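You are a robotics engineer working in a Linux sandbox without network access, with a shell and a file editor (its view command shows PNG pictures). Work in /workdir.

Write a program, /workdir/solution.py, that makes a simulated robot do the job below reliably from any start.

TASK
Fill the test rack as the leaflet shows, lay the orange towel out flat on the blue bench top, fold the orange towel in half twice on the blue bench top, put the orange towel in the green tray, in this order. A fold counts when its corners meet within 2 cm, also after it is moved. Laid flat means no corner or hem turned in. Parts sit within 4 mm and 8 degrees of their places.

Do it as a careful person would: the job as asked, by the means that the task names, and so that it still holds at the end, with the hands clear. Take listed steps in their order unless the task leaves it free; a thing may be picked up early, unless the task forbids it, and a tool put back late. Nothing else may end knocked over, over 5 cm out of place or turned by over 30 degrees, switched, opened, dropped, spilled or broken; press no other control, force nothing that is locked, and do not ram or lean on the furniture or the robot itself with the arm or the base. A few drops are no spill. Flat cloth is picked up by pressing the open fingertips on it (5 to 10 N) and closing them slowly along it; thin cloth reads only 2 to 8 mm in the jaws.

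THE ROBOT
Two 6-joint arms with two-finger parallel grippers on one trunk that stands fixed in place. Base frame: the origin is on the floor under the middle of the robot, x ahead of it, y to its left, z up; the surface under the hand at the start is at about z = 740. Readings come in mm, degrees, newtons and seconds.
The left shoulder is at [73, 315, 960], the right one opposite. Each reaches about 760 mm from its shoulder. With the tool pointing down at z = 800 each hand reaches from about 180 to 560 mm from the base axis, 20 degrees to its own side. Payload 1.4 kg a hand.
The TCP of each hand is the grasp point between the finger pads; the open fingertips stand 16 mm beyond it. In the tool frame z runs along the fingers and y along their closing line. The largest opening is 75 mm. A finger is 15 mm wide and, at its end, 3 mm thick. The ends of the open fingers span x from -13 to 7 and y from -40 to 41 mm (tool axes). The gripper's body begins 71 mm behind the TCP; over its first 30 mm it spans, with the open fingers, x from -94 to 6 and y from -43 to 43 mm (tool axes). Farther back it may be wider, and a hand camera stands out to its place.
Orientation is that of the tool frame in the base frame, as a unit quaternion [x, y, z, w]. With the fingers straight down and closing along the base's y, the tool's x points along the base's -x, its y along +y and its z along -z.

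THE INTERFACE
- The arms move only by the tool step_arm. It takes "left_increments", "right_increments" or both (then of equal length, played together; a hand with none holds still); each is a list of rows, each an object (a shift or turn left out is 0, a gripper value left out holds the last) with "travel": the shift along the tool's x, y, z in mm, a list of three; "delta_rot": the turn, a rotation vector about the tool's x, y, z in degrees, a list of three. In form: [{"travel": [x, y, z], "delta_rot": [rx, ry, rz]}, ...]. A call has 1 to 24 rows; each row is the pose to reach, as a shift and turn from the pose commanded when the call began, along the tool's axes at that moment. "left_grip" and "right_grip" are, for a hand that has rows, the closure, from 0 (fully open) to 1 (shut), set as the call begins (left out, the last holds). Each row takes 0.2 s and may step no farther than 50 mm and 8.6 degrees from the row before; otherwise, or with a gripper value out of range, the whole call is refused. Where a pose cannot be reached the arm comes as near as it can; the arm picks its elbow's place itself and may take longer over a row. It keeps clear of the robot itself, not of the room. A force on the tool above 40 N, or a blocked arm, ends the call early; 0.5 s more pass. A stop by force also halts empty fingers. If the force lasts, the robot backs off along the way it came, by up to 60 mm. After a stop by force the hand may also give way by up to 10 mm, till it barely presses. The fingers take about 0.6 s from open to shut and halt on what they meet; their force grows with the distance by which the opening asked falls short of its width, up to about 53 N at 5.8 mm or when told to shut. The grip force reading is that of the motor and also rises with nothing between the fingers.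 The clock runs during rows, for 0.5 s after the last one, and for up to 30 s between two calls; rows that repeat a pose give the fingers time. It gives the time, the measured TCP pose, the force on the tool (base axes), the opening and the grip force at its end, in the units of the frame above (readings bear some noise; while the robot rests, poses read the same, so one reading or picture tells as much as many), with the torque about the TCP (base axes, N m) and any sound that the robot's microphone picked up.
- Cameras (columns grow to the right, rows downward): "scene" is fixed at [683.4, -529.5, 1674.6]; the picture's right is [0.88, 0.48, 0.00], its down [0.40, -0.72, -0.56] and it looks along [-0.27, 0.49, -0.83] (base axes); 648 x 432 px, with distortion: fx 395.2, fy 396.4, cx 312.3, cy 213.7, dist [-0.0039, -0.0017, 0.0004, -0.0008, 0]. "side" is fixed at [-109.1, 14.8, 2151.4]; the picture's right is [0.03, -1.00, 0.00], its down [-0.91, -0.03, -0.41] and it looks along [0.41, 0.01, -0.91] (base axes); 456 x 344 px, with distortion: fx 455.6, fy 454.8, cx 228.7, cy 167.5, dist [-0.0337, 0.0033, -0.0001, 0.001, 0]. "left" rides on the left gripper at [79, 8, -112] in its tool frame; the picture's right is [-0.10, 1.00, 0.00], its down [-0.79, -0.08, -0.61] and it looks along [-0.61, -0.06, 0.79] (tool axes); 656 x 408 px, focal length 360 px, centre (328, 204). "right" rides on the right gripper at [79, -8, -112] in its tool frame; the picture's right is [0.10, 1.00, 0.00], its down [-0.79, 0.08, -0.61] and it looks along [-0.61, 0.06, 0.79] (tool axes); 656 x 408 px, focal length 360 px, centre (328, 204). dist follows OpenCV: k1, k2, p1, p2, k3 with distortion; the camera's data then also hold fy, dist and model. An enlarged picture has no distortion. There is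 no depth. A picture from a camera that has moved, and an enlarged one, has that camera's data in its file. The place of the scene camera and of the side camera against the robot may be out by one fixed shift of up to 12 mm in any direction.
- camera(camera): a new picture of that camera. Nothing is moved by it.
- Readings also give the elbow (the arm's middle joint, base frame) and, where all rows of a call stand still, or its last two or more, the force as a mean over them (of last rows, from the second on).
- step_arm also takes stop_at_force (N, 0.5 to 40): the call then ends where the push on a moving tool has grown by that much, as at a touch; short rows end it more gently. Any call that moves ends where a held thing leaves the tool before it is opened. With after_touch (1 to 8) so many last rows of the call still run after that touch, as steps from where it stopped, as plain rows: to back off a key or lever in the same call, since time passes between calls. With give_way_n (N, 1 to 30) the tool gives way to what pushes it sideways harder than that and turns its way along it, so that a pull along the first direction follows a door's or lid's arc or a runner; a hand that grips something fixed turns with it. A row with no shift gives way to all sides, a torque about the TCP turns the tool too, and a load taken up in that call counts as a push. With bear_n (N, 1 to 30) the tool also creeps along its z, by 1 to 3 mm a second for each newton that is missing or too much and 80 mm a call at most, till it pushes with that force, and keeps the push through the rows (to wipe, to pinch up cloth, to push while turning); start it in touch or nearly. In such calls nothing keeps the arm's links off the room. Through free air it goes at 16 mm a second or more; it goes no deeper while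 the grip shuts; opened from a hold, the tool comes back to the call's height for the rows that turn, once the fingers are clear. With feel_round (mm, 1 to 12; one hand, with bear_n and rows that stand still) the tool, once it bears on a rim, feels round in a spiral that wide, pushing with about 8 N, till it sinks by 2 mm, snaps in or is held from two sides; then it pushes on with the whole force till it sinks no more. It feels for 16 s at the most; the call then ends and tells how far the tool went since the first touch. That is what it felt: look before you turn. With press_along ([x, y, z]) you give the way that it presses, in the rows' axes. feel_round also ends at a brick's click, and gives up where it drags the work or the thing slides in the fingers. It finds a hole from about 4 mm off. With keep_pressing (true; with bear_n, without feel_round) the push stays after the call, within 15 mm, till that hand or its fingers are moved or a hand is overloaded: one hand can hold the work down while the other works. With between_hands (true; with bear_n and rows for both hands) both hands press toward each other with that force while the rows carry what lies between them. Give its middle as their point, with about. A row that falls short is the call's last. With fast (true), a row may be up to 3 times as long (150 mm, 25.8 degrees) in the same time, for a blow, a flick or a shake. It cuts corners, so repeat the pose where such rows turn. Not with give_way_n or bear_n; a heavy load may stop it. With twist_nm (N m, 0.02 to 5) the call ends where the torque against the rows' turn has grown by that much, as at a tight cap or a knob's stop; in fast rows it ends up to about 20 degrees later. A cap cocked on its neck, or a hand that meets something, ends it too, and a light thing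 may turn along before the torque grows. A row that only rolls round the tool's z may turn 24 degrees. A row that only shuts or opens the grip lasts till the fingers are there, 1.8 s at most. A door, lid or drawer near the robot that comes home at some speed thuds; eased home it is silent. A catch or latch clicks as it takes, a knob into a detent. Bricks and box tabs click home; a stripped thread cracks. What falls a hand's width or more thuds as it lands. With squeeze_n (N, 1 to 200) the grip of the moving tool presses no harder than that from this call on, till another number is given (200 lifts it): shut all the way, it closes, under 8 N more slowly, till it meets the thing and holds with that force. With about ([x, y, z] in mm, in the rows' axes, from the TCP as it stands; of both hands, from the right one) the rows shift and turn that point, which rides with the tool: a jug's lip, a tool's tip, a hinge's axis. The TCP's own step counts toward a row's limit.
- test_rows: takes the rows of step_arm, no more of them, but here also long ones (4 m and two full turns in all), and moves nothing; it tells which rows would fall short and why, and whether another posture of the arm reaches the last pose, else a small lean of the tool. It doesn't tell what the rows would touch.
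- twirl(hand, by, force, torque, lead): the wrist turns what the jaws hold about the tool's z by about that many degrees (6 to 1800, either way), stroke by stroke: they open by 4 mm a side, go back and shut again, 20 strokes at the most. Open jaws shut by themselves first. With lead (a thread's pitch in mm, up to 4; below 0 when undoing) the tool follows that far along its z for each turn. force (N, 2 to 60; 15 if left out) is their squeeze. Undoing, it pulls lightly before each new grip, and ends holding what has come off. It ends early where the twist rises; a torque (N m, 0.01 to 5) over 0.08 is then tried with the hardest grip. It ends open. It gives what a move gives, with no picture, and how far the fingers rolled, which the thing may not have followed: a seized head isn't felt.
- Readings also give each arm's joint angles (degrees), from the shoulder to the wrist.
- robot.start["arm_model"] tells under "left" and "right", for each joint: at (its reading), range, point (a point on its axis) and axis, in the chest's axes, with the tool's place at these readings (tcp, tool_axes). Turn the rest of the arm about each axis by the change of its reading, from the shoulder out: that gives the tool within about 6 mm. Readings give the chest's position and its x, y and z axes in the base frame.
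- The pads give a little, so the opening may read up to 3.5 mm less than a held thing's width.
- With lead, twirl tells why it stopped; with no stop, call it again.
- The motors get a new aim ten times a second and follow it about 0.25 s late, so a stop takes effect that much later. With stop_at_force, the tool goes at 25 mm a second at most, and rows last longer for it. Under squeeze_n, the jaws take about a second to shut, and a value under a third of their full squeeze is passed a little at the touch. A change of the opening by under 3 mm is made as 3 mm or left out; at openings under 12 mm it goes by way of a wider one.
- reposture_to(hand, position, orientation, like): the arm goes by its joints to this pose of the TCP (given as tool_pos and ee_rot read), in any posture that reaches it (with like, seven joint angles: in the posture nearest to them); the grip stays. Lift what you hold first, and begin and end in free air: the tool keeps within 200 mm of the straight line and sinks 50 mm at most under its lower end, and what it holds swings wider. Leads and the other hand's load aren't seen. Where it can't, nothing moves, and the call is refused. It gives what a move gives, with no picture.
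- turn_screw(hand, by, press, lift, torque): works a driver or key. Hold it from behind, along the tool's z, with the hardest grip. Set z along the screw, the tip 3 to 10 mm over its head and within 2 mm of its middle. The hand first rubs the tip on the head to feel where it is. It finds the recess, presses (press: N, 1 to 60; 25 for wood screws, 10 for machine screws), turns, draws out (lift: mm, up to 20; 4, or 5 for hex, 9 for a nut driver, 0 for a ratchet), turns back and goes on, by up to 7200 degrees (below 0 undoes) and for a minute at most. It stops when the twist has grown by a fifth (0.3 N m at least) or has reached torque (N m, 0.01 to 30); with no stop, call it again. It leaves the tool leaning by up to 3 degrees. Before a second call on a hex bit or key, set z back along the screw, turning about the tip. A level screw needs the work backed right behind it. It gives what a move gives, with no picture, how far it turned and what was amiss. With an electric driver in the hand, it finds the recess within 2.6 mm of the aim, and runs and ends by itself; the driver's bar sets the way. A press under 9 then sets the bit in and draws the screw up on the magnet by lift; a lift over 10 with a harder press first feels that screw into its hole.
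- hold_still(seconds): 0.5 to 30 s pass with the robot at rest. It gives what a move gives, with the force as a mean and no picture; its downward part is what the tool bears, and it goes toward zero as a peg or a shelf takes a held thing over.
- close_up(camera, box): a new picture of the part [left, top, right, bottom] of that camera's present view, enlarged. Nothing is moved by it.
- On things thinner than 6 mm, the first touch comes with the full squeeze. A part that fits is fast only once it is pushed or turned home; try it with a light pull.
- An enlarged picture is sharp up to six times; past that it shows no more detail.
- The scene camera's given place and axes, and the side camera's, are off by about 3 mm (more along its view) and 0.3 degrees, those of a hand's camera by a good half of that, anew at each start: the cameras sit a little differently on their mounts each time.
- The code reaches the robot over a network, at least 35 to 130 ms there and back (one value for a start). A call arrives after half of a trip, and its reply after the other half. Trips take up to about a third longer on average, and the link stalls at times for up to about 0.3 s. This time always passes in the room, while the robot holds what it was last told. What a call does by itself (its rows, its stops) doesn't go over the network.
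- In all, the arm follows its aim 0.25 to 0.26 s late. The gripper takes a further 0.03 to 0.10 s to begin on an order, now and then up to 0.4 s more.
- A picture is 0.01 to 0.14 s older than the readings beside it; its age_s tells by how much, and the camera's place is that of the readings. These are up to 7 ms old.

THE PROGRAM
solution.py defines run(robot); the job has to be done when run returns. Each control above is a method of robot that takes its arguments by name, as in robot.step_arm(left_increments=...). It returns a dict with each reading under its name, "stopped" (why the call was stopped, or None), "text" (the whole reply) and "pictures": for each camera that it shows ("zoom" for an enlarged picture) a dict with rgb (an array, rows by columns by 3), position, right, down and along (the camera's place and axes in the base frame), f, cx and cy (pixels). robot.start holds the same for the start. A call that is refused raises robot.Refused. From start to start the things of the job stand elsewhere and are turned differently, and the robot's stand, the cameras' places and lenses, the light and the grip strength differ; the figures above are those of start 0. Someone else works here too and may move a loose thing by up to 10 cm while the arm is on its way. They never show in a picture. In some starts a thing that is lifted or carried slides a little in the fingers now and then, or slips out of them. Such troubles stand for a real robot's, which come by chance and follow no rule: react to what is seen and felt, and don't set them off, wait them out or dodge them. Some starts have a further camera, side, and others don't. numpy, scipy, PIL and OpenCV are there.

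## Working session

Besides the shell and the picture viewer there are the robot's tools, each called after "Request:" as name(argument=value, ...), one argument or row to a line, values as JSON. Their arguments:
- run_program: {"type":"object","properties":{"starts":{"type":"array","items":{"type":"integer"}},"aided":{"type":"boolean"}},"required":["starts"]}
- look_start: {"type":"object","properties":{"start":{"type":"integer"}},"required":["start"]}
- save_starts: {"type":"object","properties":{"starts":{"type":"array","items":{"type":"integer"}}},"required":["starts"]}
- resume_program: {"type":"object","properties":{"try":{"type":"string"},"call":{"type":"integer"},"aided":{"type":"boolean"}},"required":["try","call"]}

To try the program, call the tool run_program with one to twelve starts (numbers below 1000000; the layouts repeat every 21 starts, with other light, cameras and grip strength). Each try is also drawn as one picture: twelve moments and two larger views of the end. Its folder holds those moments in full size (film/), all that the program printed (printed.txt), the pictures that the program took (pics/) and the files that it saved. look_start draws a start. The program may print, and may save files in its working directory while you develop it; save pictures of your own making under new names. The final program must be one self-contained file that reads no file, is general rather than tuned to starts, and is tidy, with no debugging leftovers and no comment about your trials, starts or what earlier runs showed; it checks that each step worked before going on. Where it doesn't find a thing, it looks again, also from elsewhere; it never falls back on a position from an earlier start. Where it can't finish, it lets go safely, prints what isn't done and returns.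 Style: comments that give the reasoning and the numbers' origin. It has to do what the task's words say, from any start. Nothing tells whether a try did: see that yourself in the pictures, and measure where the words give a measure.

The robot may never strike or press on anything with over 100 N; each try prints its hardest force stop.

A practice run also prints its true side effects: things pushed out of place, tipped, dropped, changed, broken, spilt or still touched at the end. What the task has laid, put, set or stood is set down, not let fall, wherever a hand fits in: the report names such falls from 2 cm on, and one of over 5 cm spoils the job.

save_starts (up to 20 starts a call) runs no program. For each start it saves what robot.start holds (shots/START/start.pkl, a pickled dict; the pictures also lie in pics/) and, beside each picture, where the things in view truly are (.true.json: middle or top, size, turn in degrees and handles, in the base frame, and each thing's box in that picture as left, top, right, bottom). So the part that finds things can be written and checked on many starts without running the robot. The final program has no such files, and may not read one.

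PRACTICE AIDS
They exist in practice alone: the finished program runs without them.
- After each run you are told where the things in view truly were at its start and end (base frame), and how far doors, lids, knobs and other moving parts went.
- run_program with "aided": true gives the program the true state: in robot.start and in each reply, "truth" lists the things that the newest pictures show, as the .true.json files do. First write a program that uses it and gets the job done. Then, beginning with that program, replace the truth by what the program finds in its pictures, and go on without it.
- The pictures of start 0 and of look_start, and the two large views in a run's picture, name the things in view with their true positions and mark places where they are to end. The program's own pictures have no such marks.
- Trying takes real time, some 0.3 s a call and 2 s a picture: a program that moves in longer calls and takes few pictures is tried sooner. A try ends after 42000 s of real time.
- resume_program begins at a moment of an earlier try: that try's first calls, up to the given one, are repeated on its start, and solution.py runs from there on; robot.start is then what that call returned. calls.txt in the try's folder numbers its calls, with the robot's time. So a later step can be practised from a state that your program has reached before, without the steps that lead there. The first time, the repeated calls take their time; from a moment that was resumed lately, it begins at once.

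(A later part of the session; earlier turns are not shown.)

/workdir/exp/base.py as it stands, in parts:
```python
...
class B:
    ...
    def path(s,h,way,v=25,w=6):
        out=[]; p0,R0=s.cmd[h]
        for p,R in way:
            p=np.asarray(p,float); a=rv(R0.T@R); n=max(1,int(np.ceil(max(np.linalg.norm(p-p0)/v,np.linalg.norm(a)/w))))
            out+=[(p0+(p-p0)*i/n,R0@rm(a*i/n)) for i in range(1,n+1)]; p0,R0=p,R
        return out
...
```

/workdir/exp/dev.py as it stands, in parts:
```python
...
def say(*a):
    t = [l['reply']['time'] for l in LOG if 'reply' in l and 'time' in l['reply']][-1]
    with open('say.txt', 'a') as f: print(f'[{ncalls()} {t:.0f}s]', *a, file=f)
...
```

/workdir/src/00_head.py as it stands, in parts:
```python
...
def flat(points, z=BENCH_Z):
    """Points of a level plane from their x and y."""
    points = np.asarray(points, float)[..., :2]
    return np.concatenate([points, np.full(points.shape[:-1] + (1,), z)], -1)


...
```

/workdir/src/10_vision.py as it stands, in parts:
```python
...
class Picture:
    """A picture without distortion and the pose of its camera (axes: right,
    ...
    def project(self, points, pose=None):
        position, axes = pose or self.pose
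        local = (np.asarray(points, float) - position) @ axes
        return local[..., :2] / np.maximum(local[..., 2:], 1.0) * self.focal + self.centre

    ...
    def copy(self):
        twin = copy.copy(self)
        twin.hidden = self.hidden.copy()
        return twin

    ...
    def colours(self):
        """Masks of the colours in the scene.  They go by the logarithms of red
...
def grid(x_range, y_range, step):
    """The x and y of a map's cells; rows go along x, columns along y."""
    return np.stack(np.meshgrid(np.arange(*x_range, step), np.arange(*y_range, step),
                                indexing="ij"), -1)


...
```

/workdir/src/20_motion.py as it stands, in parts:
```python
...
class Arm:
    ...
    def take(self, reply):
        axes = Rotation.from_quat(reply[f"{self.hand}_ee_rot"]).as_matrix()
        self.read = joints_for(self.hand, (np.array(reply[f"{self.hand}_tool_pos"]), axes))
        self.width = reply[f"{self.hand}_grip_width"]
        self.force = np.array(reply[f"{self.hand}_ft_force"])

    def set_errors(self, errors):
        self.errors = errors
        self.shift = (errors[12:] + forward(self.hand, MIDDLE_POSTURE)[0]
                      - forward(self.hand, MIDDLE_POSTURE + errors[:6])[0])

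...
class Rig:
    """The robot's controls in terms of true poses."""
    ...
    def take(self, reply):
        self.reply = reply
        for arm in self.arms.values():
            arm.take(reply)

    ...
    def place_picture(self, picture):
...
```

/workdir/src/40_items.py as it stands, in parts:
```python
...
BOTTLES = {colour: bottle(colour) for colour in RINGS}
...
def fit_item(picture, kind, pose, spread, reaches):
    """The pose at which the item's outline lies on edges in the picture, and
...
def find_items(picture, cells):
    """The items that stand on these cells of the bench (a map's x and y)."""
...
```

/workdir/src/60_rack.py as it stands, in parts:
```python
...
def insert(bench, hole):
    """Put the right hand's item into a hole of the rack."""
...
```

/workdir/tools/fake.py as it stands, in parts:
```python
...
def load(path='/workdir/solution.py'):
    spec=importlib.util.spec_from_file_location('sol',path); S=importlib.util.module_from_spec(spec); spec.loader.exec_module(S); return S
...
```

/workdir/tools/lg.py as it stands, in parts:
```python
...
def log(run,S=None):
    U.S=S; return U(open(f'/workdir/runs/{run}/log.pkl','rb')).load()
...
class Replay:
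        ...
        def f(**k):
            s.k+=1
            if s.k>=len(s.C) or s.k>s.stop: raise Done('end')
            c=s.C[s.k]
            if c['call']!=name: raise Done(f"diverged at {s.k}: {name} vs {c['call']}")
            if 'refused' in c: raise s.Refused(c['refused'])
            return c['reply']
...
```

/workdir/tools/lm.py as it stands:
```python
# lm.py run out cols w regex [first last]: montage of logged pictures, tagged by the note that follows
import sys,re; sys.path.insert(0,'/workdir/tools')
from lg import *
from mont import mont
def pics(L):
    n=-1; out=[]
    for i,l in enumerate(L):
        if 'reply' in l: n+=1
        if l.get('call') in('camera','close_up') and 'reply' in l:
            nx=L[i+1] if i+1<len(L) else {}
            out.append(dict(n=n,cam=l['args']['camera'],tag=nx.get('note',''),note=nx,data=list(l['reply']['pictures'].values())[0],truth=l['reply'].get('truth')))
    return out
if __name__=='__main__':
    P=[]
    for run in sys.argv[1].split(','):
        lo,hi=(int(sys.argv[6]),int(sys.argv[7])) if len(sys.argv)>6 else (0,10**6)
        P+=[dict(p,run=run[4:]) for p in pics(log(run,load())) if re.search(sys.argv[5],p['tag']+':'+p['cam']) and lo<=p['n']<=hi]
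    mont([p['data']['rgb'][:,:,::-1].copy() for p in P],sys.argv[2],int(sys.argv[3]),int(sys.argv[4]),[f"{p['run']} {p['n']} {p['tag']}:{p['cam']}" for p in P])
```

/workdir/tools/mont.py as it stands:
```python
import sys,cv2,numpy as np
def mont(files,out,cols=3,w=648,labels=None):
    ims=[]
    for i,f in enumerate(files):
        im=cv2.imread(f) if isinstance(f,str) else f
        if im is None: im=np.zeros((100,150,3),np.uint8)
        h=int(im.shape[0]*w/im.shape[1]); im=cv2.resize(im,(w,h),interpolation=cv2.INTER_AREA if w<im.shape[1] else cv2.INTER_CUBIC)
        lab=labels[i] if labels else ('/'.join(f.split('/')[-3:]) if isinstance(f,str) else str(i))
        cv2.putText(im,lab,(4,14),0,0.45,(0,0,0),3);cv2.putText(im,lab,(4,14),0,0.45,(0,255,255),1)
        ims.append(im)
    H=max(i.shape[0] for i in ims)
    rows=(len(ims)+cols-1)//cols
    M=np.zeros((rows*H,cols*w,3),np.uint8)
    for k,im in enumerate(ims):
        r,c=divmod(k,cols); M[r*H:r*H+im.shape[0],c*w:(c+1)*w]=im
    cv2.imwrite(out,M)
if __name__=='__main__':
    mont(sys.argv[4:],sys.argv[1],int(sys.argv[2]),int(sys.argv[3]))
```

Request:
run_program(
  starts=[1,3,4,5,6,7,8,9,10,11,12,13],
  aided=true,
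)

```text
start 1: the program ran to its end; ended at 256 s after 147 calls; force stops 0; side effects: none; picture: runs/009_start1/film.png
truly, at the start (base frame, mm): acidity test bottle middle [476.0, 260.0, 776.0], turned 53.0 degrees; sample vial middle [406.0, 388.0, 770.0], turned -119.0 degrees; ammonia test bottle middle [444.0, 504.0, 776.0], turned -142.0 degrees; sample vial middle [396.0, 260.0, 770.0], turned -59.0 degrees; nitrite test bottle middle [482.0, 328.0, 776.0], turned -44.0 degrees; sample vial middle [426.0, 136.0, 770.0], turned 92.0 degrees; sample cup middle [548.0, 113.0, 765.0], turned -94.0 degrees; orange towel middle [693.0, 331.0, 762.0], its own corners [[704.0, 366.0, 743.0], [755.0, 250.0, 744.0], [684.0, 229.0, 778.0], [619.0, 435.0, 744.0]], 28% lying open; blue bench top top [715.0, -10.0, 740.0], turned -90.0 degrees; green tray top [630.0, -350.0, 744.0], turned -90.0 degrees; test rack middle [445.0, -330.0, 754.0], turned -90.0 degrees
truly, at the end (base frame, mm): acidity test bottle middle [466.0, -262.0, 782.0], turned 66.0 degrees; sample vial middle [406.0, 388.0, 770.0], turned -119.0 degrees; ammonia test bottle middle [466.0, -305.0, 782.0], turned 112.0 degrees; sample vial middle [396.0, 260.0, 770.0], turned -59.0 degrees; nitrite test bottle middle [466.0, -349.0, 782.0], turned -150.0 degrees; sample vial middle [426.0, 136.0, 770.0], turned 92.0 degrees; sample cup middle [548.0, 113.0, 765.0], turned -94.0 degrees; orange towel middle [693.0, 331.0, 762.0], its own corners [[704.0, 366.0, 743.0], [755.0, 250.0, 744.0], [684.0, 229.0, 778.0], [619.0, 435.0, 744.0]], 28% lying open; blue bench top top [715.0, -10.0, 740.0], turned -90.0 degrees; green tray top [630.0, -350.0, 744.0], turned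 -90.0 degrees; test rack middle [445.0, -330.0, 754.0], turned -90.0 degrees
Trying again: neither hand can grip the vial.
Trying again: neither hand can grip the vial.
Trying again: neither hand can grip the vial.
Trying again: neither hand can grip the vial.
Trying again: neither hand can grip the vial.
Trying again: neither hand can grip the vial.
Trying again: neither hand can grip the vial.

start 3: the program ran to its end; ended at 617 s after 332 calls; force stops 0; side effects: none; picture: runs/009_start3/film.png
truly, at the start (base frame, mm): acidity test bottle middle [320.0, 118.0, 776.0], turned 98.0 degrees; sample vial middle [312.0, 366.0, 770.0], turned -126.0 degrees; ammonia test bottle middle [368.0, 273.0, 776.0], turned -117.0 degrees; sample vial middle [250.0, 183.0, 770.0], turned 18.0 degrees; nitrite test bottle middle [246.0, 306.0, 776.0], turned 120.0 degrees; sample vial middle [360.0, 526.0, 770.0], turned 39.0 degrees; sample cup middle [266.0, 545.0, 765.0], turned -128.0 degrees; orange towel middle [521.0, 330.0, 762.0], its own corners [[524.0, 367.0, 743.0], [600.0, 263.0, 743.0], [531.0, 225.0, 767.0], [423.0, 412.0, 743.0]], 28% lying open; blue bench top top [565.0, 40.0, 740.0], turned -90.0 degrees; green tray top [480.0, -300.0, 744.0], turned -90.0 degrees; test rack middle [295.0, -280.0, 754.0], turned -90.0 degrees; towel tray middle [480.0, -300.0, 755.0], turned -90.0 degrees
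truly, at the end (base frame, mm): acidity test bottle middle [317.0, -212.0, 782.0], turned 142.0 degrees; sample vial middle [272.0, -255.0, 776.0], turned 180.0 degrees; ammonia test bottle middle [316.0, -256.0, 782.0], turned 137.0 degrees; sample vial middle [272.0, -211.0, 776.0], turned 0.0 degrees; nitrite test bottle middle [316.0, -300.0, 782.0], turned 15.0 degrees; sample vial middle [272.0, -300.0, 776.0], turned -90.0 degrees; sample cup middle [295.0, -349.0, 771.0], turned 158.0 degrees; orange towel middle [521.0, 330.0, 762.0], its own corners [[524.0, 367.0, 743.0], [600.0, 263.0, 743.0], [531.0, 225.0, 767.0], [423.0, 412.0, 743.0]], 28% lying open; blue bench top top [565.0, 40.0, 740.0], turned -90.0 degrees; green tray top [480.0, -300.0, 744.0], turned -90.0 degrees; test rack middle [295.0, -280.0, 754.0], turned -90.0 degrees; towel tray middle [480.0, -300.0, 755.0], turned -90.0 degrees
Trying again: the blue bottle is no longer where it was seen.
Trying again: the blue bottle is no longer where it was seen.
Trying again: the cup does not go into its hole.

start 4: the program ran to its end; ended at 391 s after 165 calls; force stops 0; side effects: none; picture: runs/009_start4/film.png
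truly, at the start (base frame, mm): acidity test bottle middle [462.0, 262.0, 776.0], turned -80.0 degrees; sample vial middle [420.0, 462.0, 770.0], turned 144.0 degrees; ammonia test bottle middle [367.0, 101.0, 776.0], turned 87.0 degrees; sample vial middle [423.0, 201.0, 770.0], turned -64.0 degrees; nitrite test bottle middle [472.0, 547.0, 776.0], turned 40.0 degrees; sample vial middle [391.0, 532.0, 770.0], turned -61.0 degrees; sample cup middle [347.0, 365.0, 765.0], turned -15.0 degrees; orange towel middle [604.0, 316.0, 761.0], its own corners [[612.0, 355.0, 743.0], [672.0, 245.0, 744.0], [606.0, 212.0, 775.0], [521.0, 414.0, 743.0]], 29% lying open; blue bench top top [665.0, 40.0, 740.0], turned -90.0 degrees; green tray top [580.0, -300.0, 744.0], turned -90.0 degrees; test rack middle [395.0, -280.0, 754.0], turned -90.0 degrees
truly, at the end (base frame, mm): acidity test bottle middle [356.0, 2.0, 776.0], turned 157.0 degrees; sample vial middle [420.0, 462.0, 770.0], turned 144.0 degrees; ammonia test bottle middle [367.0, 101.0, 776.0], turned 87.0 degrees; sample vial middle [423.0, 201.0, 770.0], turned -64.0 degrees; nitrite test bottle middle [472.0, 547.0, 776.0], turned 40.0 degrees; sample vial middle [391.0, 532.0, 770.0], turned -61.0 degrees; sample cup middle [347.0, 365.0, 765.0], turned -15.0 degrees; orange towel middle [604.0, 316.0, 761.0], its own corners [[612.0, 355.0, 743.0], [672.0, 245.0, 744.0], [606.0, 212.0, 775.0], [521.0, 414.0, 743.0]], 29% lying open; blue bench top top [665.0, 40.0, 740.0], turned -90.0 degrees; green tray top [580.0, -300.0, 744.0], turned -90.0 degrees; test rack middle [395.0, -280.0, 754.0], turned -90.0 degrees
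Trying again: the blue bottle is no longer where it was seen.
Trying again: the blue bottle is no longer where it was seen.
Trying again: the blue bottle is no longer where it was seen.
Trying again: the blue bottle is no longer where it was seen.
Trying again: the blue bottle is no longer where it was seen.
Trying again: the blue bottle is no longer where it was seen.
Trying again: the blue bottle is no longer where it was seen.
Trying again: the blue bottle is no longer where it was seen.
Trying again: the blue bottle is no longer where it was seen.
Trying again: the blue bottle is no longer where it was seen.

start 5: the program ran to its end; ended at 306 s after 125 calls; force stops 0; side effects: none; picture: runs/009_start5/film.png
truly, at the start (base frame, mm): acidity test bottle middle [274.0, 206.0, 776.0], turned 4.0 degrees; sample vial middle [358.0, 500.0, 770.0], turned -143.0 degrees; ammonia test bottle middle [393.0, 420.0, 776.0], turned 23.0 degrees; sample vial middle [388.0, 197.0, 770.0], turned -143.0 degrees; nitrite test bottle middle [326.0, 398.0, 776.0], turned -82.0 degrees; sample vial middle [452.0, 145.0, 770.0], turned 159.0 degrees; sample cup middle [391.0, 123.0, 765.0], turned -116.0 degrees; orange towel middle [486.0, 238.0, 761.0], its own corners [[498.0, 267.0, 743.0], [546.0, 149.0, 743.0], [466.0, 154.0, 799.0], [413.0, 343.0, 743.0]], 31% lying open; blue bench top top [615.0, -10.0, 740.0], turned -90.0 degrees; green tray top [530.0, -350.0, 744.0], turned -90.0 degrees; test rack middle [345.0, -330.0, 754.0], turned -90.0 degrees
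truly, at the end (base frame, mm): acidity test bottle middle [363.0, -1.0, 776.0], turned -72.0 degrees; sample vial middle [358.0, 500.0, 770.0], turned -143.0 degrees; ammonia test bottle middle [393.0, 420.0, 776.0], turned 23.0 degrees; sample vial middle [388.0, 197.0, 770.0], turned -143.0 degrees; nitrite test bottle middle [326.0, 398.0, 776.0], turned -82.0 degrees; sample vial middle [452.0, 145.0, 770.0], turned 159.0 degrees; sample cup middle [391.0, 123.0, 765.0], turned -116.0 degrees; orange towel middle [486.0, 238.0, 761.0], its own corners [[498.0, 267.0, 743.0], [546.0, 149.0, 743.0], [466.0, 154.0, 799.0], [413.0, 343.0, 743.0]], 31% lying open; blue bench top top [615.0, -10.0, 740.0], turned -90.0 degrees; green tray top [530.0, -350.0, 744.0], turned -90.0 degrees; test rack middle [345.0, -330.0, 754.0], turned -90.0 degrees
Trying again: the blue bottle is no longer where it was seen.
Trying again: the blue bottle is no longer where it was seen.
Trying again: the blue bottle is no longer where it was seen.
Trying again: the blue bottle is no longer where it was seen.
Trying again: the blue bottle is no longer where it was seen.
Trying again: the blue bottle is no longer where it was seen.
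Trying again: the blue bottle is no longer where it was seen.
Trying again: the blue bottle is no longer where it was seen.
Trying again: the blue bottle is no longer where it was seen.
Trying again: the blue bottle is no longer where it was seen.

start 6: the program ran to its end; ended at 321 s after 141 calls; force stops 0; side effects: none; picture: runs/009_start6/film.png
truly, at the start (base frame, mm): acidity test bottle middle [410.0, 327.0, 776.0], turned 109.0 degrees; sample vial middle [481.0, 228.0, 770.0], turned -80.0 degrees; ammonia test bottle middle [402.0, 397.0, 776.0], turned -60.0 degrees; sample vial middle [552.0, 453.0, 770.0], turned 163.0 degrees; nitrite test bottle middle [338.0, 399.0, 776.0], turned -30.0 degrees; sample vial middle [343.0, 250.0, 770.0], turned -100.0 degrees; sample cup middle [478.0, 155.0, 765.0], turned -84.0 degrees; orange towel middle [581.0, 256.0, 763.0], its own corners [[581.0, 293.0, 743.0], [652.0, 190.0, 744.0], [586.0, 150.0, 776.0], [484.0, 340.0, 743.0]], 28% lying open; blue bench top top [665.0, -10.0, 740.0], turned -90.0 degrees; green tray top [580.0, -350.0, 744.0], turned -90.0 degrees; test rack middle [395.0, -330.0, 754.0], turned -90.0 degrees
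truly, at the end (base frame, mm): acidity test bottle middle [358.0, -7.0, 776.0], turned 48.0 degrees; sample vial middle [481.0, 228.0, 770.0], turned -80.0 degrees; ammonia test bottle middle [402.0, 397.0, 776.0], turned -60.0 degrees; sample vial middle [552.0, 453.0, 770.0], turned 163.0 degrees; nitrite test bottle middle [338.0, 399.0, 776.0], turned -30.0 degrees; sample vial middle [343.0, 250.0, 770.0], turned -100.0 degrees; sample cup middle [478.0, 155.0, 765.0], turned -84.0 degrees; orange towel middle [581.0, 256.0, 763.0], its own corners [[581.0, 293.0, 743.0], [652.0, 190.0, 744.0], [586.0, 150.0, 776.0], [484.0, 340.0, 743.0]], 28% lying open; blue bench top top [665.0, -10.0, 740.0], turned -90.0 degrees; green tray top [580.0, -350.0, 744.0], turned -90.0 degrees; test rack middle [395.0, -330.0, 754.0], turned -90.0 degrees
Trying again: the blue bottle is no longer where it was seen.
Trying again: the blue bottle is no longer where it was seen.
Trying again: the blue bottle is no longer where it was seen.
Trying again: the blue bottle is no longer where it was seen.
Trying again: the blue bottle is no longer where it was seen.
Trying again: the blue bottle is no longer where it was seen.
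Trying again: the blue bottle is no longer where it was seen.
Trying again: the blue bottle is no longer where it was seen.
Trying again: the blue bottle is no longer where it was seen.
Trying again: the blue bottle is no longer where it was seen.

start 7: the program ran to its end; ended at 412 s after 219 calls; force stops 0; side effects: none; picture: runs/009_start7/film.png
truly, at the start (base frame, mm): acidity test bottle middle [392.0, 423.0, 776.0], turned -3.0 degrees; sample vial middle [344.0, 184.0, 770.0], turned -156.0 degrees; ammonia test bottle middle [473.0, 205.0, 776.0], turned -54.0 degrees; sample vial middle [558.0, 615.0, 770.0], turned -9.0 degrees; nitrite test bottle middle [386.0, 126.0, 776.0], turned -167.0 degrees; sample vial middle [523.0, 502.0, 770.0], turned 45.0 degrees; sample cup middle [355.0, 370.0, 765.0], turned 155.0 degrees; orange towel middle [573.0, 321.0, 762.0], its own corners [[575.0, 358.0, 743.0], [651.0, 258.0, 743.0], [594.0, 215.0, 750.0], [477.0, 400.0, 743.0]], 30% lying open; blue bench top top [665.0, 40.0, 740.0], turned -90.0 degrees; green tray top [580.0, -300.0, 744.0], turned -90.0 degrees; test rack middle [395.0, -280.0, 754.0], turned -90.0 degrees
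truly, at the end (base frame, mm): acidity test bottle middle [417.0, -212.0, 782.0], turned -4.0 degrees; sample vial middle [372.0, -212.0, 776.0], turned 180.0 degrees; ammonia test bottle middle [417.0, -255.0, 782.0], turned -144.0 degrees; sample vial middle [558.0, 615.0, 770.0], turned -9.0 degrees; nitrite test bottle middle [416.0, -300.0, 782.0], turned 88.0 degrees; sample vial middle [372.0, -256.0, 776.0], turned -90.0 degrees; sample cup middle [355.0, 370.0, 765.0], turned 155.0 degrees; orange towel middle [573.0, 321.0, 762.0], its own corners [[575.0, 358.0, 743.0], [651.0, 258.0, 743.0], [594.0, 215.0, 750.0], [477.0, 400.0, 743.0]], 30% lying open; blue bench top top [665.0, 40.0, 740.0], turned -90.0 degrees; green tray top [580.0, -300.0, 744.0], turned -90.0 degrees; test rack middle [395.0, -280.0, 754.0], turned -90.0 degrees
Trying again: no room to grip the vial.
Trying again: neither hand can grip the vial.
Trying again: neither hand can grip the vial.
Trying again: neither hand can grip the vial.
Trying again: neither hand can grip the vial.

start 8: the program ran to its end; ended at 594 s after 372 calls; force stops 0; side effects: none; picture: runs/009_start8/film.png
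truly, at the start (base frame, mm): acidity test bottle middle [499.0, 165.0, 776.0], turned -43.0 degrees; sample vial middle [479.0, 270.0, 770.0], turned -167.0 degrees; ammonia test bottle middle [425.0, 250.0, 776.0], turned 99.0 degrees; sample vial middle [388.0, 361.0, 770.0], turned -110.0 degrees; nitrite test bottle middle [464.0, 405.0, 776.0], turned -126.0 degrees; sample vial middle [349.0, 227.0, 770.0], turned -14.0 degrees; sample cup middle [438.0, 125.0, 765.0], turned 31.0 degrees; orange towel middle [647.0, 346.0, 761.0], its own corners [[647.0, 380.0, 743.0], [723.0, 279.0, 743.0], [654.0, 245.0, 773.0], [550.0, 420.0, 743.0]], 28% lying open; blue bench top top [665.0, 40.0, 740.0], turned -90.0 degrees; green tray top [580.0, -300.0, 744.0], turned -90.0 degrees; test rack middle [395.0, -280.0, 754.0], turned -90.0 degrees
truly, at the end (base frame, mm): acidity test bottle middle [358.0, -9.0, 776.0], turned 166.0 degrees; sample vial middle [479.0, 270.0, 770.0], turned -167.0 degrees; ammonia test bottle middle [425.0, 250.0, 776.0], turned 99.0 degrees; sample vial middle [388.0, 361.0, 770.0], turned -110.0 degrees; nitrite test bottle middle [464.0, 405.0, 776.0], turned -126.0 degrees; sample vial middle [349.0, 227.0, 770.0], turned -14.0 degrees; sample cup middle [438.0, 125.0, 765.0], turned 31.0 degrees; orange towel middle [647.0, 346.0, 761.0], its own corners [[647.0, 380.0, 743.0], [723.0, 279.0, 743.0], [654.0, 245.0, 773.0], [550.0, 420.0, 743.0]], 28% lying open; blue bench top top [665.0, 40.0, 740.0], turned -90.0 degrees; green tray top [580.0, -300.0, 744.0], turned -90.0 degrees; test rack middle [395.0, -280.0, 754.0], turned -90.0 degrees
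Trying again: the blue bottle does not go into its hole.
Trying again: the blue bottle does not go into its hole.
Trying again: the blue bottle is no longer where it was seen.
Trying again: the blue bottle does not go into its hole.
Trying again: the blue bottle does not go into its hole.
Trying again: the blue bottle does not go into its hole.
Trying again: the blue bottle does not go into its hole.
Trying again: the blue bottle does not go into its hole.
Trying again: the blue bottle does not go into its hole.
Trying again: the blue bottle does not go into its hole.

start 9: the program ran to its end; ended at 215 s after 115 calls; force stops 0; side effects: none; picture: runs/009_start9/film.png
truly, at the start (base frame, mm): acidity test bottle middle [422.0, 537.0, 776.0], turned -66.0 degrees; sample vial middle [350.0, 457.0, 770.0], turned -60.0 degrees; ammonia test bottle middle [505.0, 534.0, 776.0], turned -121.0 degrees; sample vial middle [348.0, 148.0, 770.0], turned 41.0 degrees; nitrite test bottle middle [523.0, 188.0, 776.0], turned -74.0 degrees; sample vial middle [451.0, 277.0, 770.0], turned -173.0 degrees; sample cup middle [385.0, 285.0, 765.0], turned 109.0 degrees; orange towel middle [598.0, 319.0, 761.0], its own corners [[591.0, 348.0, 742.0], [681.0, 266.0, 744.0], [616.0, 220.0, 774.0], [487.0, 381.0, 743.0]], 28% lying open; blue bench top top [665.0, 40.0, 740.0], turned -90.0 degrees; green tray top [580.0, -300.0, 744.0], turned -90.0 degrees; test rack middle [395.0, -280.0, 754.0], turned -90.0 degrees
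truly, at the end (base frame, mm): acidity test bottle middle [422.0, 537.0, 776.0], turned -66.0 degrees; sample vial middle [350.0, 457.0, 770.0], turned -60.0 degrees; ammonia test bottle middle [505.0, 534.0, 776.0], turned -121.0 degrees; sample vial middle [348.0, 148.0, 770.0], turned 41.0 degrees; nitrite test bottle middle [523.0, 188.0, 776.0], turned -74.0 degrees; sample vial middle [451.0, 277.0, 770.0], turned -173.0 degrees; sample cup middle [385.0, 285.0, 765.0], turned 109.0 degrees; orange towel middle [598.0, 319.0, 761.0], its own corners [[591.0, 348.0, 742.0], [681.0, 266.0, 744.0], [616.0, 220.0, 774.0], [487.0, 381.0, 743.0]], 28% lying open; blue bench top top [665.0, 40.0, 740.0], turned -90.0 degrees; green tray top [580.0, -300.0, 744.0], turned -90.0 degrees; test rack middle [395.0, -280.0, 754.0], turned -90.0 degrees
Trying again: the blue bottle is no longer where it was seen.
Trying again: the blue bottle is no longer where it was seen.
Trying again: the blue bottle is no longer where it was seen.
Trying again: the blue bottle is no longer where it was seen.
Trying again: the blue bottle is no longer where it was seen.
Trying again: the blue bottle is no longer where it was seen.
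Trying again: the blue bottle is no longer where it was seen.
Trying again: the blue bottle is no longer where it was seen.
Trying again: the blue bottle is no longer where it was seen.
Trying again: the blue bottle is no longer where it was seen.

start 10: the program ran to its end; ended at 609 s after 282 calls; force stops 0; side effects: none; picture: runs/009_start10/film.png
truly, at the start (base frame, mm): acidity test bottle middle [225.0, 126.0, 776.0], turned -117.0 degrees; sample vial middle [259.0, 460.0, 770.0], turned 159.0 degrees; ammonia test bottle middle [340.0, 409.0, 776.0], turned -32.0 degrees; sample vial middle [253.0, 317.0, 770.0], turned 8.0 degrees; nitrite test bottle middle [441.0, 515.0, 776.0], turned 59.0 degrees; sample vial middle [461.0, 207.0, 770.0], turned 161.0 degrees; sample cup middle [351.0, 296.0, 765.0], turned 107.0 degrees; orange towel middle [511.0, 342.0, 761.0], its own corners [[515.0, 373.0, 743.0], [585.0, 258.0, 743.0], [536.0, 230.0, 759.0], [428.0, 428.0, 743.0]], 29% lying open; blue bench top top [565.0, 40.0, 740.0], turned -90.0 degrees; green tray top [480.0, -300.0, 744.0], turned -90.0 degrees; test rack middle [295.0, -280.0, 754.0], turned -90.0 degrees; towel tray middle [480.0, -300.0, 755.0], turned -90.0 degrees
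truly, at the end (base frame, mm): acidity test bottle middle [225.0, 126.0, 776.0], turned -117.0 degrees; sample vial middle [259.0, 460.0, 770.0], turned 159.0 degrees; ammonia test bottle middle [340.0, 409.0, 776.0], turned -32.0 degrees; sample vial middle [253.0, 317.0, 770.0], turned 8.0 degrees; nitrite test bottle middle [441.0, 515.0, 776.0], turned 59.0 degrees; sample vial middle [461.0, 207.0, 770.0], turned 161.0 degrees; sample cup middle [351.0, 296.0, 765.0], turned 107.0 degrees; orange towel middle [511.0, 342.0, 761.0], its own corners [[515.0, 373.0, 743.0], [585.0, 258.0, 743.0], [536.0, 230.0, 759.0], [428.0, 428.0, 743.0]], 29% lying open; blue bench top top [565.0, 40.0, 740.0], turned -90.0 degrees; green tray top [480.0, -300.0, 744.0], turned -90.0 degrees; test rack middle [295.0, -280.0, 754.0], turned -90.0 degrees; towel tray middle [480.0, -300.0, 755.0], turned -90.0 degrees
Trying again: the blue bottle is no longer where it was seen.
Trying again: the blue bottle is no longer where it was seen.
Trying again: the blue bottle is no longer where it was seen.
Trying again: the blue bottle is no longer where it was seen.
Trying again: the blue bottle is no longer where it was seen.
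Trying again: the blue bottle is no longer where it was seen.
Trying again: the blue bottle is no longer where it was seen.
Trying again: the blue bottle is no longer where it was seen.
Trying again: the blue bottle is no longer where it was seen.
Trying again: the blue bottle is no longer where it was seen.

start 11: the program ran to its end; ended at 349 s after 193 calls; force stops 0; side effects: none; picture: runs/009_start11/film.png
truly, at the start (base frame, mm): acidity test bottle middle [374.0, 316.0, 776.0], turned 13.0 degrees; sample vial middle [373.0, 114.0, 770.0], turned 168.0 degrees; ammonia test bottle middle [458.0, 459.0, 776.0], turned -105.0 degrees; sample vial middle [318.0, 105.0, 770.0], turned -90.0 degrees; nitrite test bottle middle [405.0, 507.0, 776.0], turned -1.0 degrees; sample vial middle [412.0, 453.0, 770.0], turned -168.0 degrees; sample cup middle [451.0, 156.0, 765.0], turned -17.0 degrees; orange towel middle [582.0, 343.0, 762.0], its own corners [[586.0, 371.0, 743.0], [564.0, 222.0, 743.0], [576.0, 238.0, 752.0], [510.0, 436.0, 743.0]], 29% lying open; blue bench top top [615.0, -10.0, 740.0], turned -90.0 degrees; green tray top [530.0, -350.0, 744.0], turned -90.0 degrees; test rack middle [345.0, -330.0, 754.0], turned -90.0 degrees
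truly, at the end (base frame, mm): acidity test bottle middle [366.0, -262.0, 782.0], turned -2.0 degrees; sample vial middle [322.0, -305.0, 776.0], turned 90.0 degrees; ammonia test bottle middle [366.0, -305.0, 782.0], turned 164.0 degrees; sample vial middle [322.0, -261.0, 776.0], turned -90.0 degrees; nitrite test bottle middle [367.0, -349.0, 782.0], turned -108.0 degrees; sample vial middle [412.0, 453.0, 770.0], turned -168.0 degrees; sample cup middle [451.0, 156.0, 765.0], turned -17.0 degrees; orange towel middle [582.0, 343.0, 762.0], its own corners [[586.0, 371.0, 743.0], [564.0, 222.0, 743.0], [576.0, 238.0, 752.0], [510.0, 436.0, 743.0]], 29% lying open; blue bench top top [615.0, -10.0, 740.0], turned -90.0 degrees; green tray top [530.0, -350.0, 744.0], turned -90.0 degrees; test rack middle [345.0, -330.0, 754.0], turned -90.0 degrees; towel tray middle [530.0, -350.0, 755.0], turned -90.0 degrees
Trying again: neither hand can grip the vial.
Trying again: neither hand can grip the vial.
Trying again: neither hand can grip the vial.
Trying again: neither hand can grip the vial.
Trying again: neither hand can grip the vial.

start 12: the program ran to its end; ended at 636 s after 321 calls; force stops 0; side effects: none; picture: runs/009_start12/film.png
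truly, at the start (base frame, mm): acidity test bottle middle [566.0, 479.0, 776.0], turned 95.0 degrees; sample vial middle [382.0, 255.0, 770.0], turned 153.0 degrees; ammonia test bottle middle [399.0, 174.0, 776.0], turned 38.0 degrees; sample vial middle [401.0, 448.0, 770.0], turned -33.0 degrees; nitrite test bottle middle [462.0, 390.0, 776.0], turned 133.0 degrees; sample vial middle [422.0, 112.0, 770.0], turned 82.0 degrees; sample cup middle [368.0, 332.0, 765.0], turned 14.0 degrees; orange towel middle [604.0, 329.0, 763.0], its own corners [[602.0, 363.0, 743.0], [685.0, 265.0, 743.0], [619.0, 227.0, 776.0], [503.0, 399.0, 743.0]], 27% lying open; blue bench top top [665.0, 40.0, 740.0], turned -90.0 degrees; green tray top [580.0, -300.0, 744.0], turned -90.0 degrees; test rack middle [395.0, -280.0, 754.0], turned -90.0 degrees
truly, at the end (base frame, mm): acidity test bottle middle [417.0, -212.0, 782.0], turned 93.0 degrees; sample vial middle [372.0, -255.0, 776.0], turned 90.0 degrees; ammonia test bottle middle [417.0, -256.0, 782.0], turned -67.0 degrees; sample vial middle [372.0, -299.0, 776.0], turned 0.0 degrees; nitrite test bottle middle [416.0, -300.0, 782.0], turned 44.0 degrees; sample vial middle [372.0, -212.0, 776.0], turned -1.0 degrees; sample cup middle [357.0, 3.0, 765.0], turned 107.0 degrees; orange towel middle [604.0, 329.0, 763.0], its own corners [[602.0, 363.0, 743.0], [685.0, 265.0, 743.0], [619.0, 227.0, 776.0], [503.0, 399.0, 743.0]], 27% lying open; blue bench top top [665.0, 40.0, 740.0], turned -90.0 degrees; green tray top [580.0, -300.0, 744.0], turned -90.0 degrees; test rack middle [395.0, -280.0, 754.0], turned -90.0 degrees
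Trying again: the vial does not go into its hole.
Trying again: the rack is not where it was.
Trying again: the rack is not where it was.
Trying again: the rack is not where it was.

start 13: the program ran to its end; ended at 200 s after 101 calls; force stops 0; side effects: none; picture: runs/009_start13/film.png
truly, at the start (base frame, mm): acidity test bottle middle [400.0, 319.0, 776.0], turned -92.0 degrees; sample vial middle [218.0, 647.0, 770.0], turned 97.0 degrees; ammonia test bottle middle [263.0, 638.0, 776.0], turned 92.0 degrees; sample vial middle [317.0, 596.0, 770.0], turned 66.0 degrees; nitrite test bottle middle [266.0, 244.0, 776.0], turned 164.0 degrees; sample vial middle [194.0, 238.0, 770.0], turned 86.0 degrees; sample cup middle [279.0, 416.0, 765.0], turned -15.0 degrees; orange towel middle [446.0, 458.0, 762.0], its own corners [[443.0, 495.0, 743.0], [523.0, 397.0, 744.0], [455.0, 357.0, 777.0], [343.0, 534.0, 743.0]], 27% lying open; blue bench top top [515.0, 190.0, 740.0], turned -90.0 degrees; green tray top [430.0, -150.0, 744.0], turned -90.0 degrees; test rack middle [245.0, -130.0, 754.0], turned -90.0 degrees; towel tray middle [430.0, -150.0, 755.0], turned -90.0 degrees
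truly, at the end (base frame, mm): acidity test bottle middle [240.0, 39.0, 776.0], turned 72.0 degrees; sample vial middle [218.0, 647.0, 770.0], turned 97.0 degrees; ammonia test bottle middle [263.0, 638.0, 776.0], turned 92.0 degrees; sample vial middle [317.0, 596.0, 770.0], turned 66.0 degrees; nitrite test bottle middle [266.0, 244.0, 776.0], turned 164.0 degrees; sample vial middle [194.0, 238.0, 770.0], turned 86.0 degrees; sample cup middle [279.0, 416.0, 765.0], turned -15.0 degrees; orange towel middle [446.0, 458.0, 762.0], its own corners [[443.0, 495.0, 743.0], [523.0, 397.0, 744.0], [455.0, 357.0, 777.0], [343.0, 534.0, 743.0]], 27% lying open; blue bench top top [515.0, 190.0, 740.0], turned -90.0 degrees; green tray top [430.0, -150.0, 744.0], turned -90.0 degrees; test strip pack middle [230.0, -845.0, 756.0], turned -89.0 degrees; barley pellet pack middle [315.0, -845.0, 759.0], turned -89.0 degrees; liner patch pack middle [400.0, -845.0, 753.0], turned -91.0 degrees; lily food pack middle [485.0, -845.0, 758.0], turned -92.0 degrees
Trying again: the blue bottle is no longer where it was seen.
Trying again: the blue bottle is no longer where it was seen.
Trying again: the blue bottle is no longer where it was seen.
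Trying again: the blue bottle is no longer where it was seen.
Trying again: the blue bottle is no longer where it was seen.
Trying again: the blue bottle is no longer where it was seen.
Trying again: the blue bottle is no longer where it was seen.
Trying again: the blue bottle is no longer where it was seen.
Trying again: the blue bottle is no longer where it was seen.
Trying again: the blue bottle is no longer where it was seen.
```

```bash
cd /workdir; cat > tools/rp.py <<'E'
# rp.py: replay helpers. state(run) -> S, L, rig (calibrated as in the run)
import sys,time; sys.path.insert(0,'/workdir/tools')
from lm import *
import cv2
def state(run):
    S=load(); L=log(run,S); rig=S.Rig(Replay(L))
    errs=[l for l in open(f'/workdir/runs/{run}/say.txt') if '] rack [' in l][0]
    v=[np.array(x.split(),float) for x in re.findall(r'\[([^\]]*)\]',errs)[1:]]
    for a,x in zip(rig.arms.values(),v[1:]): a.set_errors(x)
    P=pics(L); w={'left':75,'right':75}; k=0
    for l in L:
        if 'reply' in l and 'left_grip_width' in l['reply']: w={h:l['reply'][h+'_grip_width'] for h in w}; last=l['reply']
        if l.get('call') in('camera','close_up') and 'reply' in l: P[k]['w']=w; P[k]['last']=last; k+=1
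    def pic(p):
        rig.take(p['last']); return rig.place_picture(S.Picture(p['cam'],p['data']))
    for p in P:
        if p['cam'] not in S.BENCH_TINTS and 'close' not in p['tag'] and p['data']['f']<600: pic(p).colours
    return S,L,rig,P,pic,v[0]
E
cat > tools/b5.py <<'E'
from rp import *
ims=[];lab=[]
for s in (4,5,6,9,10,13,3,8):
    S,L,rig,P,pic,r=state(f'009_start{s}')
    n=int(re.findall(r'\[(\d+) \d+s\] TROUBLE the blue bottle is no',open(f'runs/009_start{s}/say.txt').read())[0])
    p=[p for p in P if p['n']==n][0]; q=pic(p)
    t=[t for t in p['truth'] if 'acid' in t['name']][0]; c=np.array(t['centre'],float)
    u,v=q.project(c).astype(int); print(s,n,u,v,end=' ')
    k=S.BOTTLES['blue']
    best=max((S.fit_item(q,k,(S.flat(c+[dx,dy,0]),np.eye(3)),[5,5,0,0,0,0],(3,2,1)) for dx in(-4,0,4) for dy in (-4,0,4)),key=lambda f:f[1]); print(best[0][0]-c,round(best[1],2),[ (i.kind.name,round(i.quality,2)) for i in S.find_items(q,S.grid((c[0]-30,c[0]+30),(c[1]-30,c[1]+30),2.5))])
    im=q.rgb[:,:,::-1].copy(); m=im.copy(); m[q.colours['blue']>0]=(255,0,255); m[q.colours['white']>0]=(0,255,255)
    for x in (im,m):
        x=cv2.copyMakeBorder(x,80,80,80,80,0); ims.append(cv2.resize(x[v:v+160,u+20:u+140],None,fx=2,fy=2)); lab.append(str(s))
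mont(ims,'v/a.png',8,240,lab)
E
python3 tools/b5.py
```

```text
4 54 326 108 [  0.5  -1.4 -36. ] 0.52 []
5 54 341 105 [  1.2   0.8 -36. ] 0.42 []
6 48 332 109 [ -1.6   0.9 -36. ] 0.53 []
9 39 320 108 [ -3.7   1.4 -36. ] 0.4 []
10 62 324 116 [  1.3   3.1 -36. ] 0.34 []
13 62 328 111 [ -0.1   1.7 -36. ] 0.52 []
3 47 336 108 [ -1.    1.3 -36. ] 0.55 [('blue bottle', np.float64(0.55))]
8 121 297 99 [  0.7   7.7 -36. ] 0.73 [('blue bottle', np.float64(0.66))]
```

View /workdir/v/a.png

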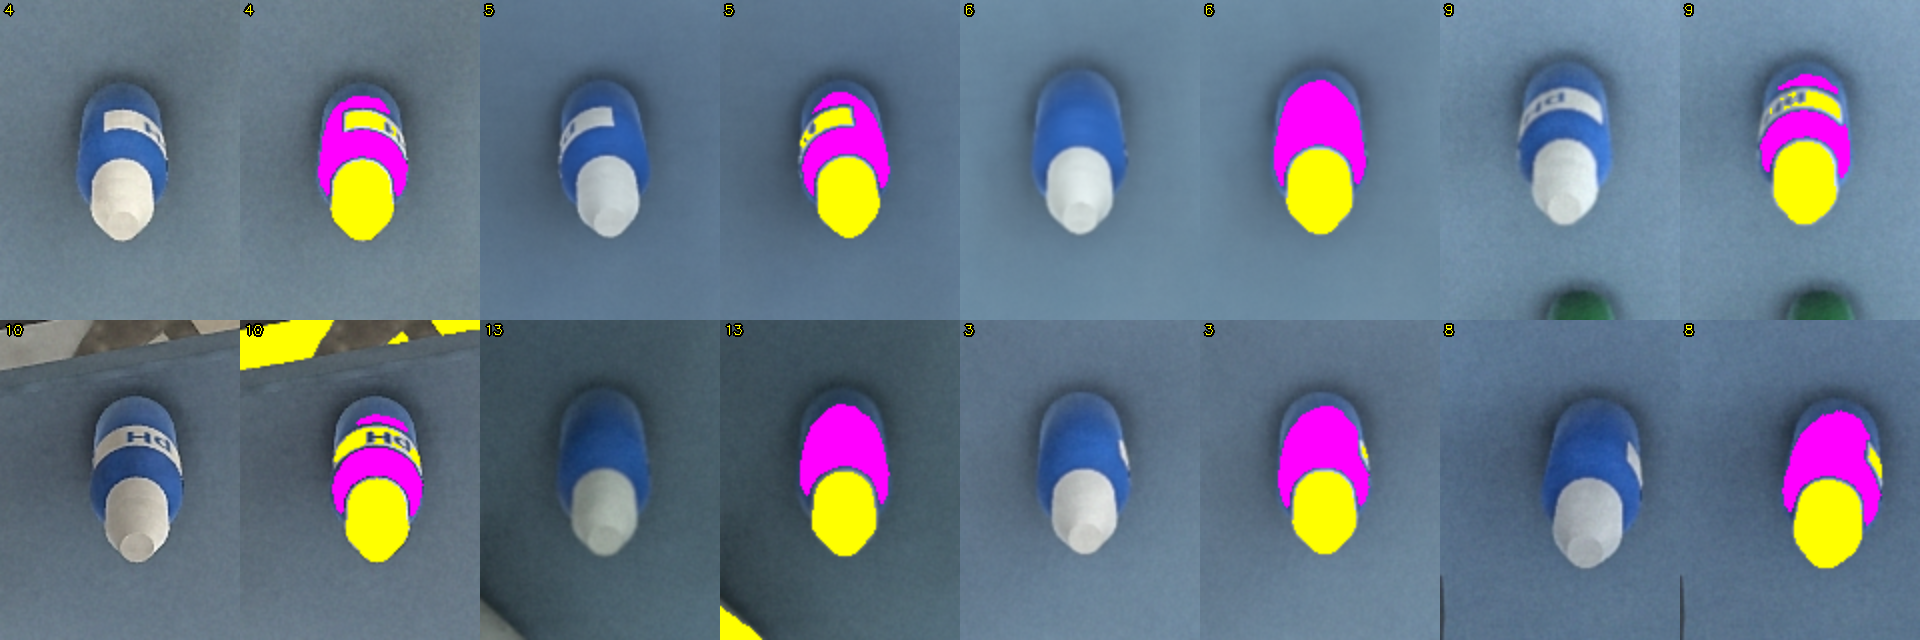

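```bash
cd /workdir && for s in 1 7 11; do grep -h "items" runs/009_start$s/say.txt; done; echo; grep -v "pick\|held" runs/009_start8/say.txt | sed -n 3,50p | cut -c1-120; echo; grep -v "pick\|held" runs/009_start12/say.txt | tail -62 | cut -c1-120
```

```text
[37 59s] items [('green bottle', [437.0, 504.0]), ('vial', [419.0, 140.0]), ('vial', [389.0, 262.0]), ('vial', [400.0, 389.0]), ('blue bottle', [470.0, 264.0]), ('red bottle', [475.0, 331.0]), ('vial', [755.0, -42.0]), ('cup', [539.0, 120.0])] leaflet [ 755. -230.  740. 1200.  255. 1010.] tray [ 525. -485.  740.  740. -220.  770.]
[40 66s] items [('vial', [554.0, 615.0]), ('blue bottle', [388.0, 422.0]), ('green bottle', [466.0, 206.0]), ('red bottle', [381.0, 127.0]), ('vial', [514.0, 500.0]), ('vial', [339.0, 184.0]), ('cup', [350.0, 369.0])] leaflet [ 720. -255.  740. 1200.  235. 1010.] tray [ 475. -430.  740.  685. -165.  770.]
[39 66s] items [('blue bottle', [367.0, 318.0]), ('vial', [727.0, 92.0]), ('vial', [312.0, 106.0]), ('vial', [365.0, 115.0]), ('cup', [442.0, 157.0]), ('green bottle', [450.0, 463.0]), ('red bottle', [397.0, 511.0])] leaflet [ 645. -300.  740. 1200.  200. 1010.] tray [ 425. -480.  740.  640. -220.  770.]

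[62 114s]   rack 162 173 [ 1.2  2.  -4.2]
[62 114s] over blue bottle foot [-1.7 -1.7 13.4] [-0.5 -0.   0.1]
[64 117s]   rack 152 168 [ 1.5  2.1 -4.2]
[64 117s] over blue bottle foot [-0.7  0.   4.1] [ 0.  -0.1  0.1]
[65 119s] down 0.0 [ 0.5 -0.1 -4.1] [0.8 0.7 8.3]
[66 119s]   rack 151 164 [ 1.7  2.1 -5. ]
[66 119s] rim [-0.3 -0.   0.6] [-0.  0.  0.]
[68 122s]   rack 155 169 [ 1.5  2.1 -4.1]
[68 122s] over blue bottle foot [-0.1 -0.2  4.5] [ 0.2 -0.2  0.1]
[69 124s] down 1.0 [ 0.4  0.3 -5.5] [1.3 0.3 9.5]
[70 124s]   rack 150 162 [ 1.6  2.3 -5. ]
[70 124s] rim [ 0.2 -0.  -0.1] [ 0.1 -0.  -0. ]
[72 126s]   rack 153 169 [ 1.4  2.2 -4.1]
[72 126s] over blue bottle foot [-1.9 -0.2  4.2] [0.2 0.3 0.1]
[74 129s]   rack 152 168 [ 1.6  2.3 -4. ]
[74 129s] over blue bottle foot [ 1.  -0.4  3.7] [-0.1 -0.8  0.1]
[75 131s] down 0.5 [ 0.6  0.  -4.2] [1.6 0.5 8.7]
[76 131s]   rack 151 165 [ 1.8  2.2 -4.7]
[76 131s] rim [ 1.5 -0.3  0.2] [ 1.6 -0.3  0. ]
[77 133s] TROUBLE the blue bottle does not go into its hole
[85 148s]   rack 270 304 [-0.6 -0.  -1.6]
[94 164s]   rack 177 188 [ 2.   2.3 -4.2]
[94 164s] over blue bottle foot [-3.6 -1.3 11.8] [-0.3  0.4 -0. ]
[96 166s]   rack 164 174 [ 2.2  2.6 -4.4]
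[96 166s] over blue bottle foot [ 0.6 -1.1  4.9] [ 0.1 -0.   0.1]
[98 169s]   rack 161 176 [ 2.   2.2 -4.2]
[98 169s] over blue bottle foot [-0.3  1.6  4.5] [0.  0.  0.1]
[100 171s]   rack 163 180 [ 2.   2.1 -4.3]
[100 171s] over blue bottle foot [-0.3  0.4  3. ] [ 0.   0.3 -0.1]
[101 174s] down 1.1 [ 0.1 -0.5 -4. ] [1.6 0.9 9.3]
[102 174s]   rack 160 174 [ 2.3  2.3 -5.2]
[102 174s] rim [-0.4 -0.3 -0.1] [-0.5 -0.3  0. ]
[104 176s]   rack 161 176 [ 2.2  2.2 -4.3]
[104 176s] over blue bottle foot [-0.3  0.2  2.7] [ 0.1  0.3 -0.2]
[105 178s] down 0.8 [ 0.4  0.2 -3.5] [0.9 1.2 9.3]
[106 178s]   rack 160 174 [ 2.1  2.3 -5. ]
[106 178s] rim [ 0.4  0.4 -0.1] [0.3 0.4 0. ]
[108 181s]   rack 162 175 [ 1.9  2.2 -4.2]
[108 181s] over blue bottle foot [-0.1  0.5  2.4] [-0.   0.4 -0.1]
[109 183s] down 0.7 [ 0.5 -0.3 -3.1] [0.2 1.  8.7]
[110 183s]   rack 160 173 [ 2.4  2.3 -5.2]
[110 183s] rim [0.  0.1 0.3] [ 0.2  0.2 -0. ]
[111 186s] TROUBLE the blue bottle does not go into its hole
[119 200s]   rack 278 304 [ 0.1  0.3 -1.3]
[121 204s] TROUBLE the blue bottle is no longer where it was seen
[123 208s]   rack 278 304 [-0.1  0.2 -1.6]
[138 242s]   rack 174 189 [ 1.8  1.6 -4.4]
[138 242s] over blue bottle foot [-3.4  0.8 13.5] [-0.3  0.2 -0. ]

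[127 247s]   rack 113 148 [-0.6 -1.5 -0.9]
[127 247s] over red bottle foot [0.  0.4 3.6] [-0.  -0.1  0. ]
[128 249s] down 10.8 [ -0.4  -0.5 -14.4] [-0.1  0.3  1.9]
[129 251s] home 22.3 [-1.1 -0.2  6.9]
[132 255s]   rack 106 142 [-0.3 -1.3  1.1]
[132 255s] racked red bottle 0.8 [-2.2  0.   5.6]
[154 307s]   rack 141 171 [-0.6 -1.  -1.2]
[154 307s] over vial foot [-0.5  3.7  9.3] [-0.1 -0.2  0.7]
[156 310s]   rack 140 168 [-0.6 -1.1 -1.3]
[156 310s] over vial foot [ 0.1 -0.5  4. ] [ 0.   0.1 -0.1]
[157 312s] down 10.5 [ -0.7  -0.3 -14.5] [0.3 0.7 3. ]
[158 314s] home 22.5 [0.4 0.5 6.8]
[161 318s]   rack 145 185 [-0.2 -1.   0.4]
[161 318s] racked vial 0.82 [ 2.9 -0.4 -1.6]
[182 367s]   rack 124 142 [-0.3 -1.1 -1.3]
[182 367s] over vial foot [0.5 1.9 9.8] [ 0.1 -0.3  0.6]
[184 370s]   rack 110 139 [-1.1 -1.  -1.5]
[184 370s] over vial foot [0.2 0.2 4.7] [ 0.2  0.4 -0.4]
[185 372s] down 10.0 [  0.2   0.4 -14.7] [ 0.7 -0.1  2.8]
[186 374s] home 22.7 [-0.2  0.2  6.5]
[189 378s]   rack 121 145 [-0.9 -0.7 -0.4]
[189 378s] racked vial 0.65 [-0.4  0.3 -0.4]
[211 428s]   rack 81 116 [-1.7 -1.5 -1.1]
[211 428s] over vial foot [ 0.5  3.5 10.3] [ 0.2 -0.4 -0.1]
[213 430s]   rack 77 96 [-1.9 -1.5 -0.8]
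[213 430s] over vial foot [-1.2 -0.1  2.2] [0.3 0.6 0.1]
[215 433s]   rack 81 111 [-1.5 -1.6 -1.1]
[215 433s] over vial foot [2.4 1.5 5.9] [ 0.1 -0.6 -0.2]
[217 435s]   rack 78 100 [-1.5 -2.1 -1.1]
[217 435s] over vial foot [-1.5  0.7  3.3] [-0.3  0.2  0. ]
[219 437s]   rack 78 106 [-1.6 -1.5 -1. ]
[219 437s] over vial foot [ 1.9 -1.9  3.4] [ 0.  -0.   0.1]
[221 440s]   rack 77 103 [-1.7 -1.7 -0.9]
[221 440s] over vial foot [-1.2 -0.   4.8] [-0.1 -0.  -0. ]
[222 442s] down 0.9 [-1.  -0.1 -5.7] [-1.1  1.8 11. ]
[223 442s]   rack 73 94 [-1.4 -1.6 -2.1]
[223 442s] rim [-2.6 -0.2  0.3] [-2.5 -0.2 -0. ]
[225 445s]   rack 83 110 [-1.8 -1.4 -1.1]
[225 445s] over vial foot [2.2 0.2 5.7] [ 0.3 -0.3  0.2]
[227 447s]   rack 83 103 [-1.5 -1.9 -1. ]
[227 447s] over vial foot [-2.1  2.   3.2] [-0.2  0.9 -0.2]
[228 449s] TROUBLE the vial does not go into its hole
[236 465s]   rack 119 158 [-1.7 -0.6  0.4]
[245 483s]   rack 83 113 [ 0.2 -0.6 -1. ]
[245 483s] over vial foot [-0.   1.7 10.1] [ 0.2 -0.5  0.1]
[247 485s]   rack 76 108 [ 0.3 -1.  -1.5]
[247 485s] over vial foot [-0.2  1.2  4.3] [ 0.   0.3 -0.2]
[249 488s]   rack 78 108 [ 0.3 -0.9 -1.1]
[249 488s] over vial foot [-0.4  0.2  3.6] [-0.1 -0.2 -0.2]
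[250 490s] down 10.8 [  0.4  -0.1 -14.4] [-0.1  0.4  3. ]
[251 492s] home 22.9 [0.2 0.3 7. ]
[254 496s]   rack 83 117 [ 0.6 -1.  -0.4]
[254 496s] racked vial 0.69 [-0.2  0.3 -0.5]
[275 544s]   rack 25 59 [ 0.1 -0.   0.2]
[275 544s] TROUBLE the rack is not where it was
[284 562s]   rack 103 136 [-0.  -0.5  0.4]
[293 578s]   rack 27 56 [ 0.4  0.5 -0.1]
[293 578s] TROUBLE the rack is not where it was
[302 597s]   rack 98 135 [0.3 0.3 0.3]
[311 614s]   rack 29 60 [ 0.1  0.1 -0. ]
[311 614s] TROUBLE the rack is not where it was
[320 632s]   rack 103 138 [-0.2 -0.3  0.1]
```

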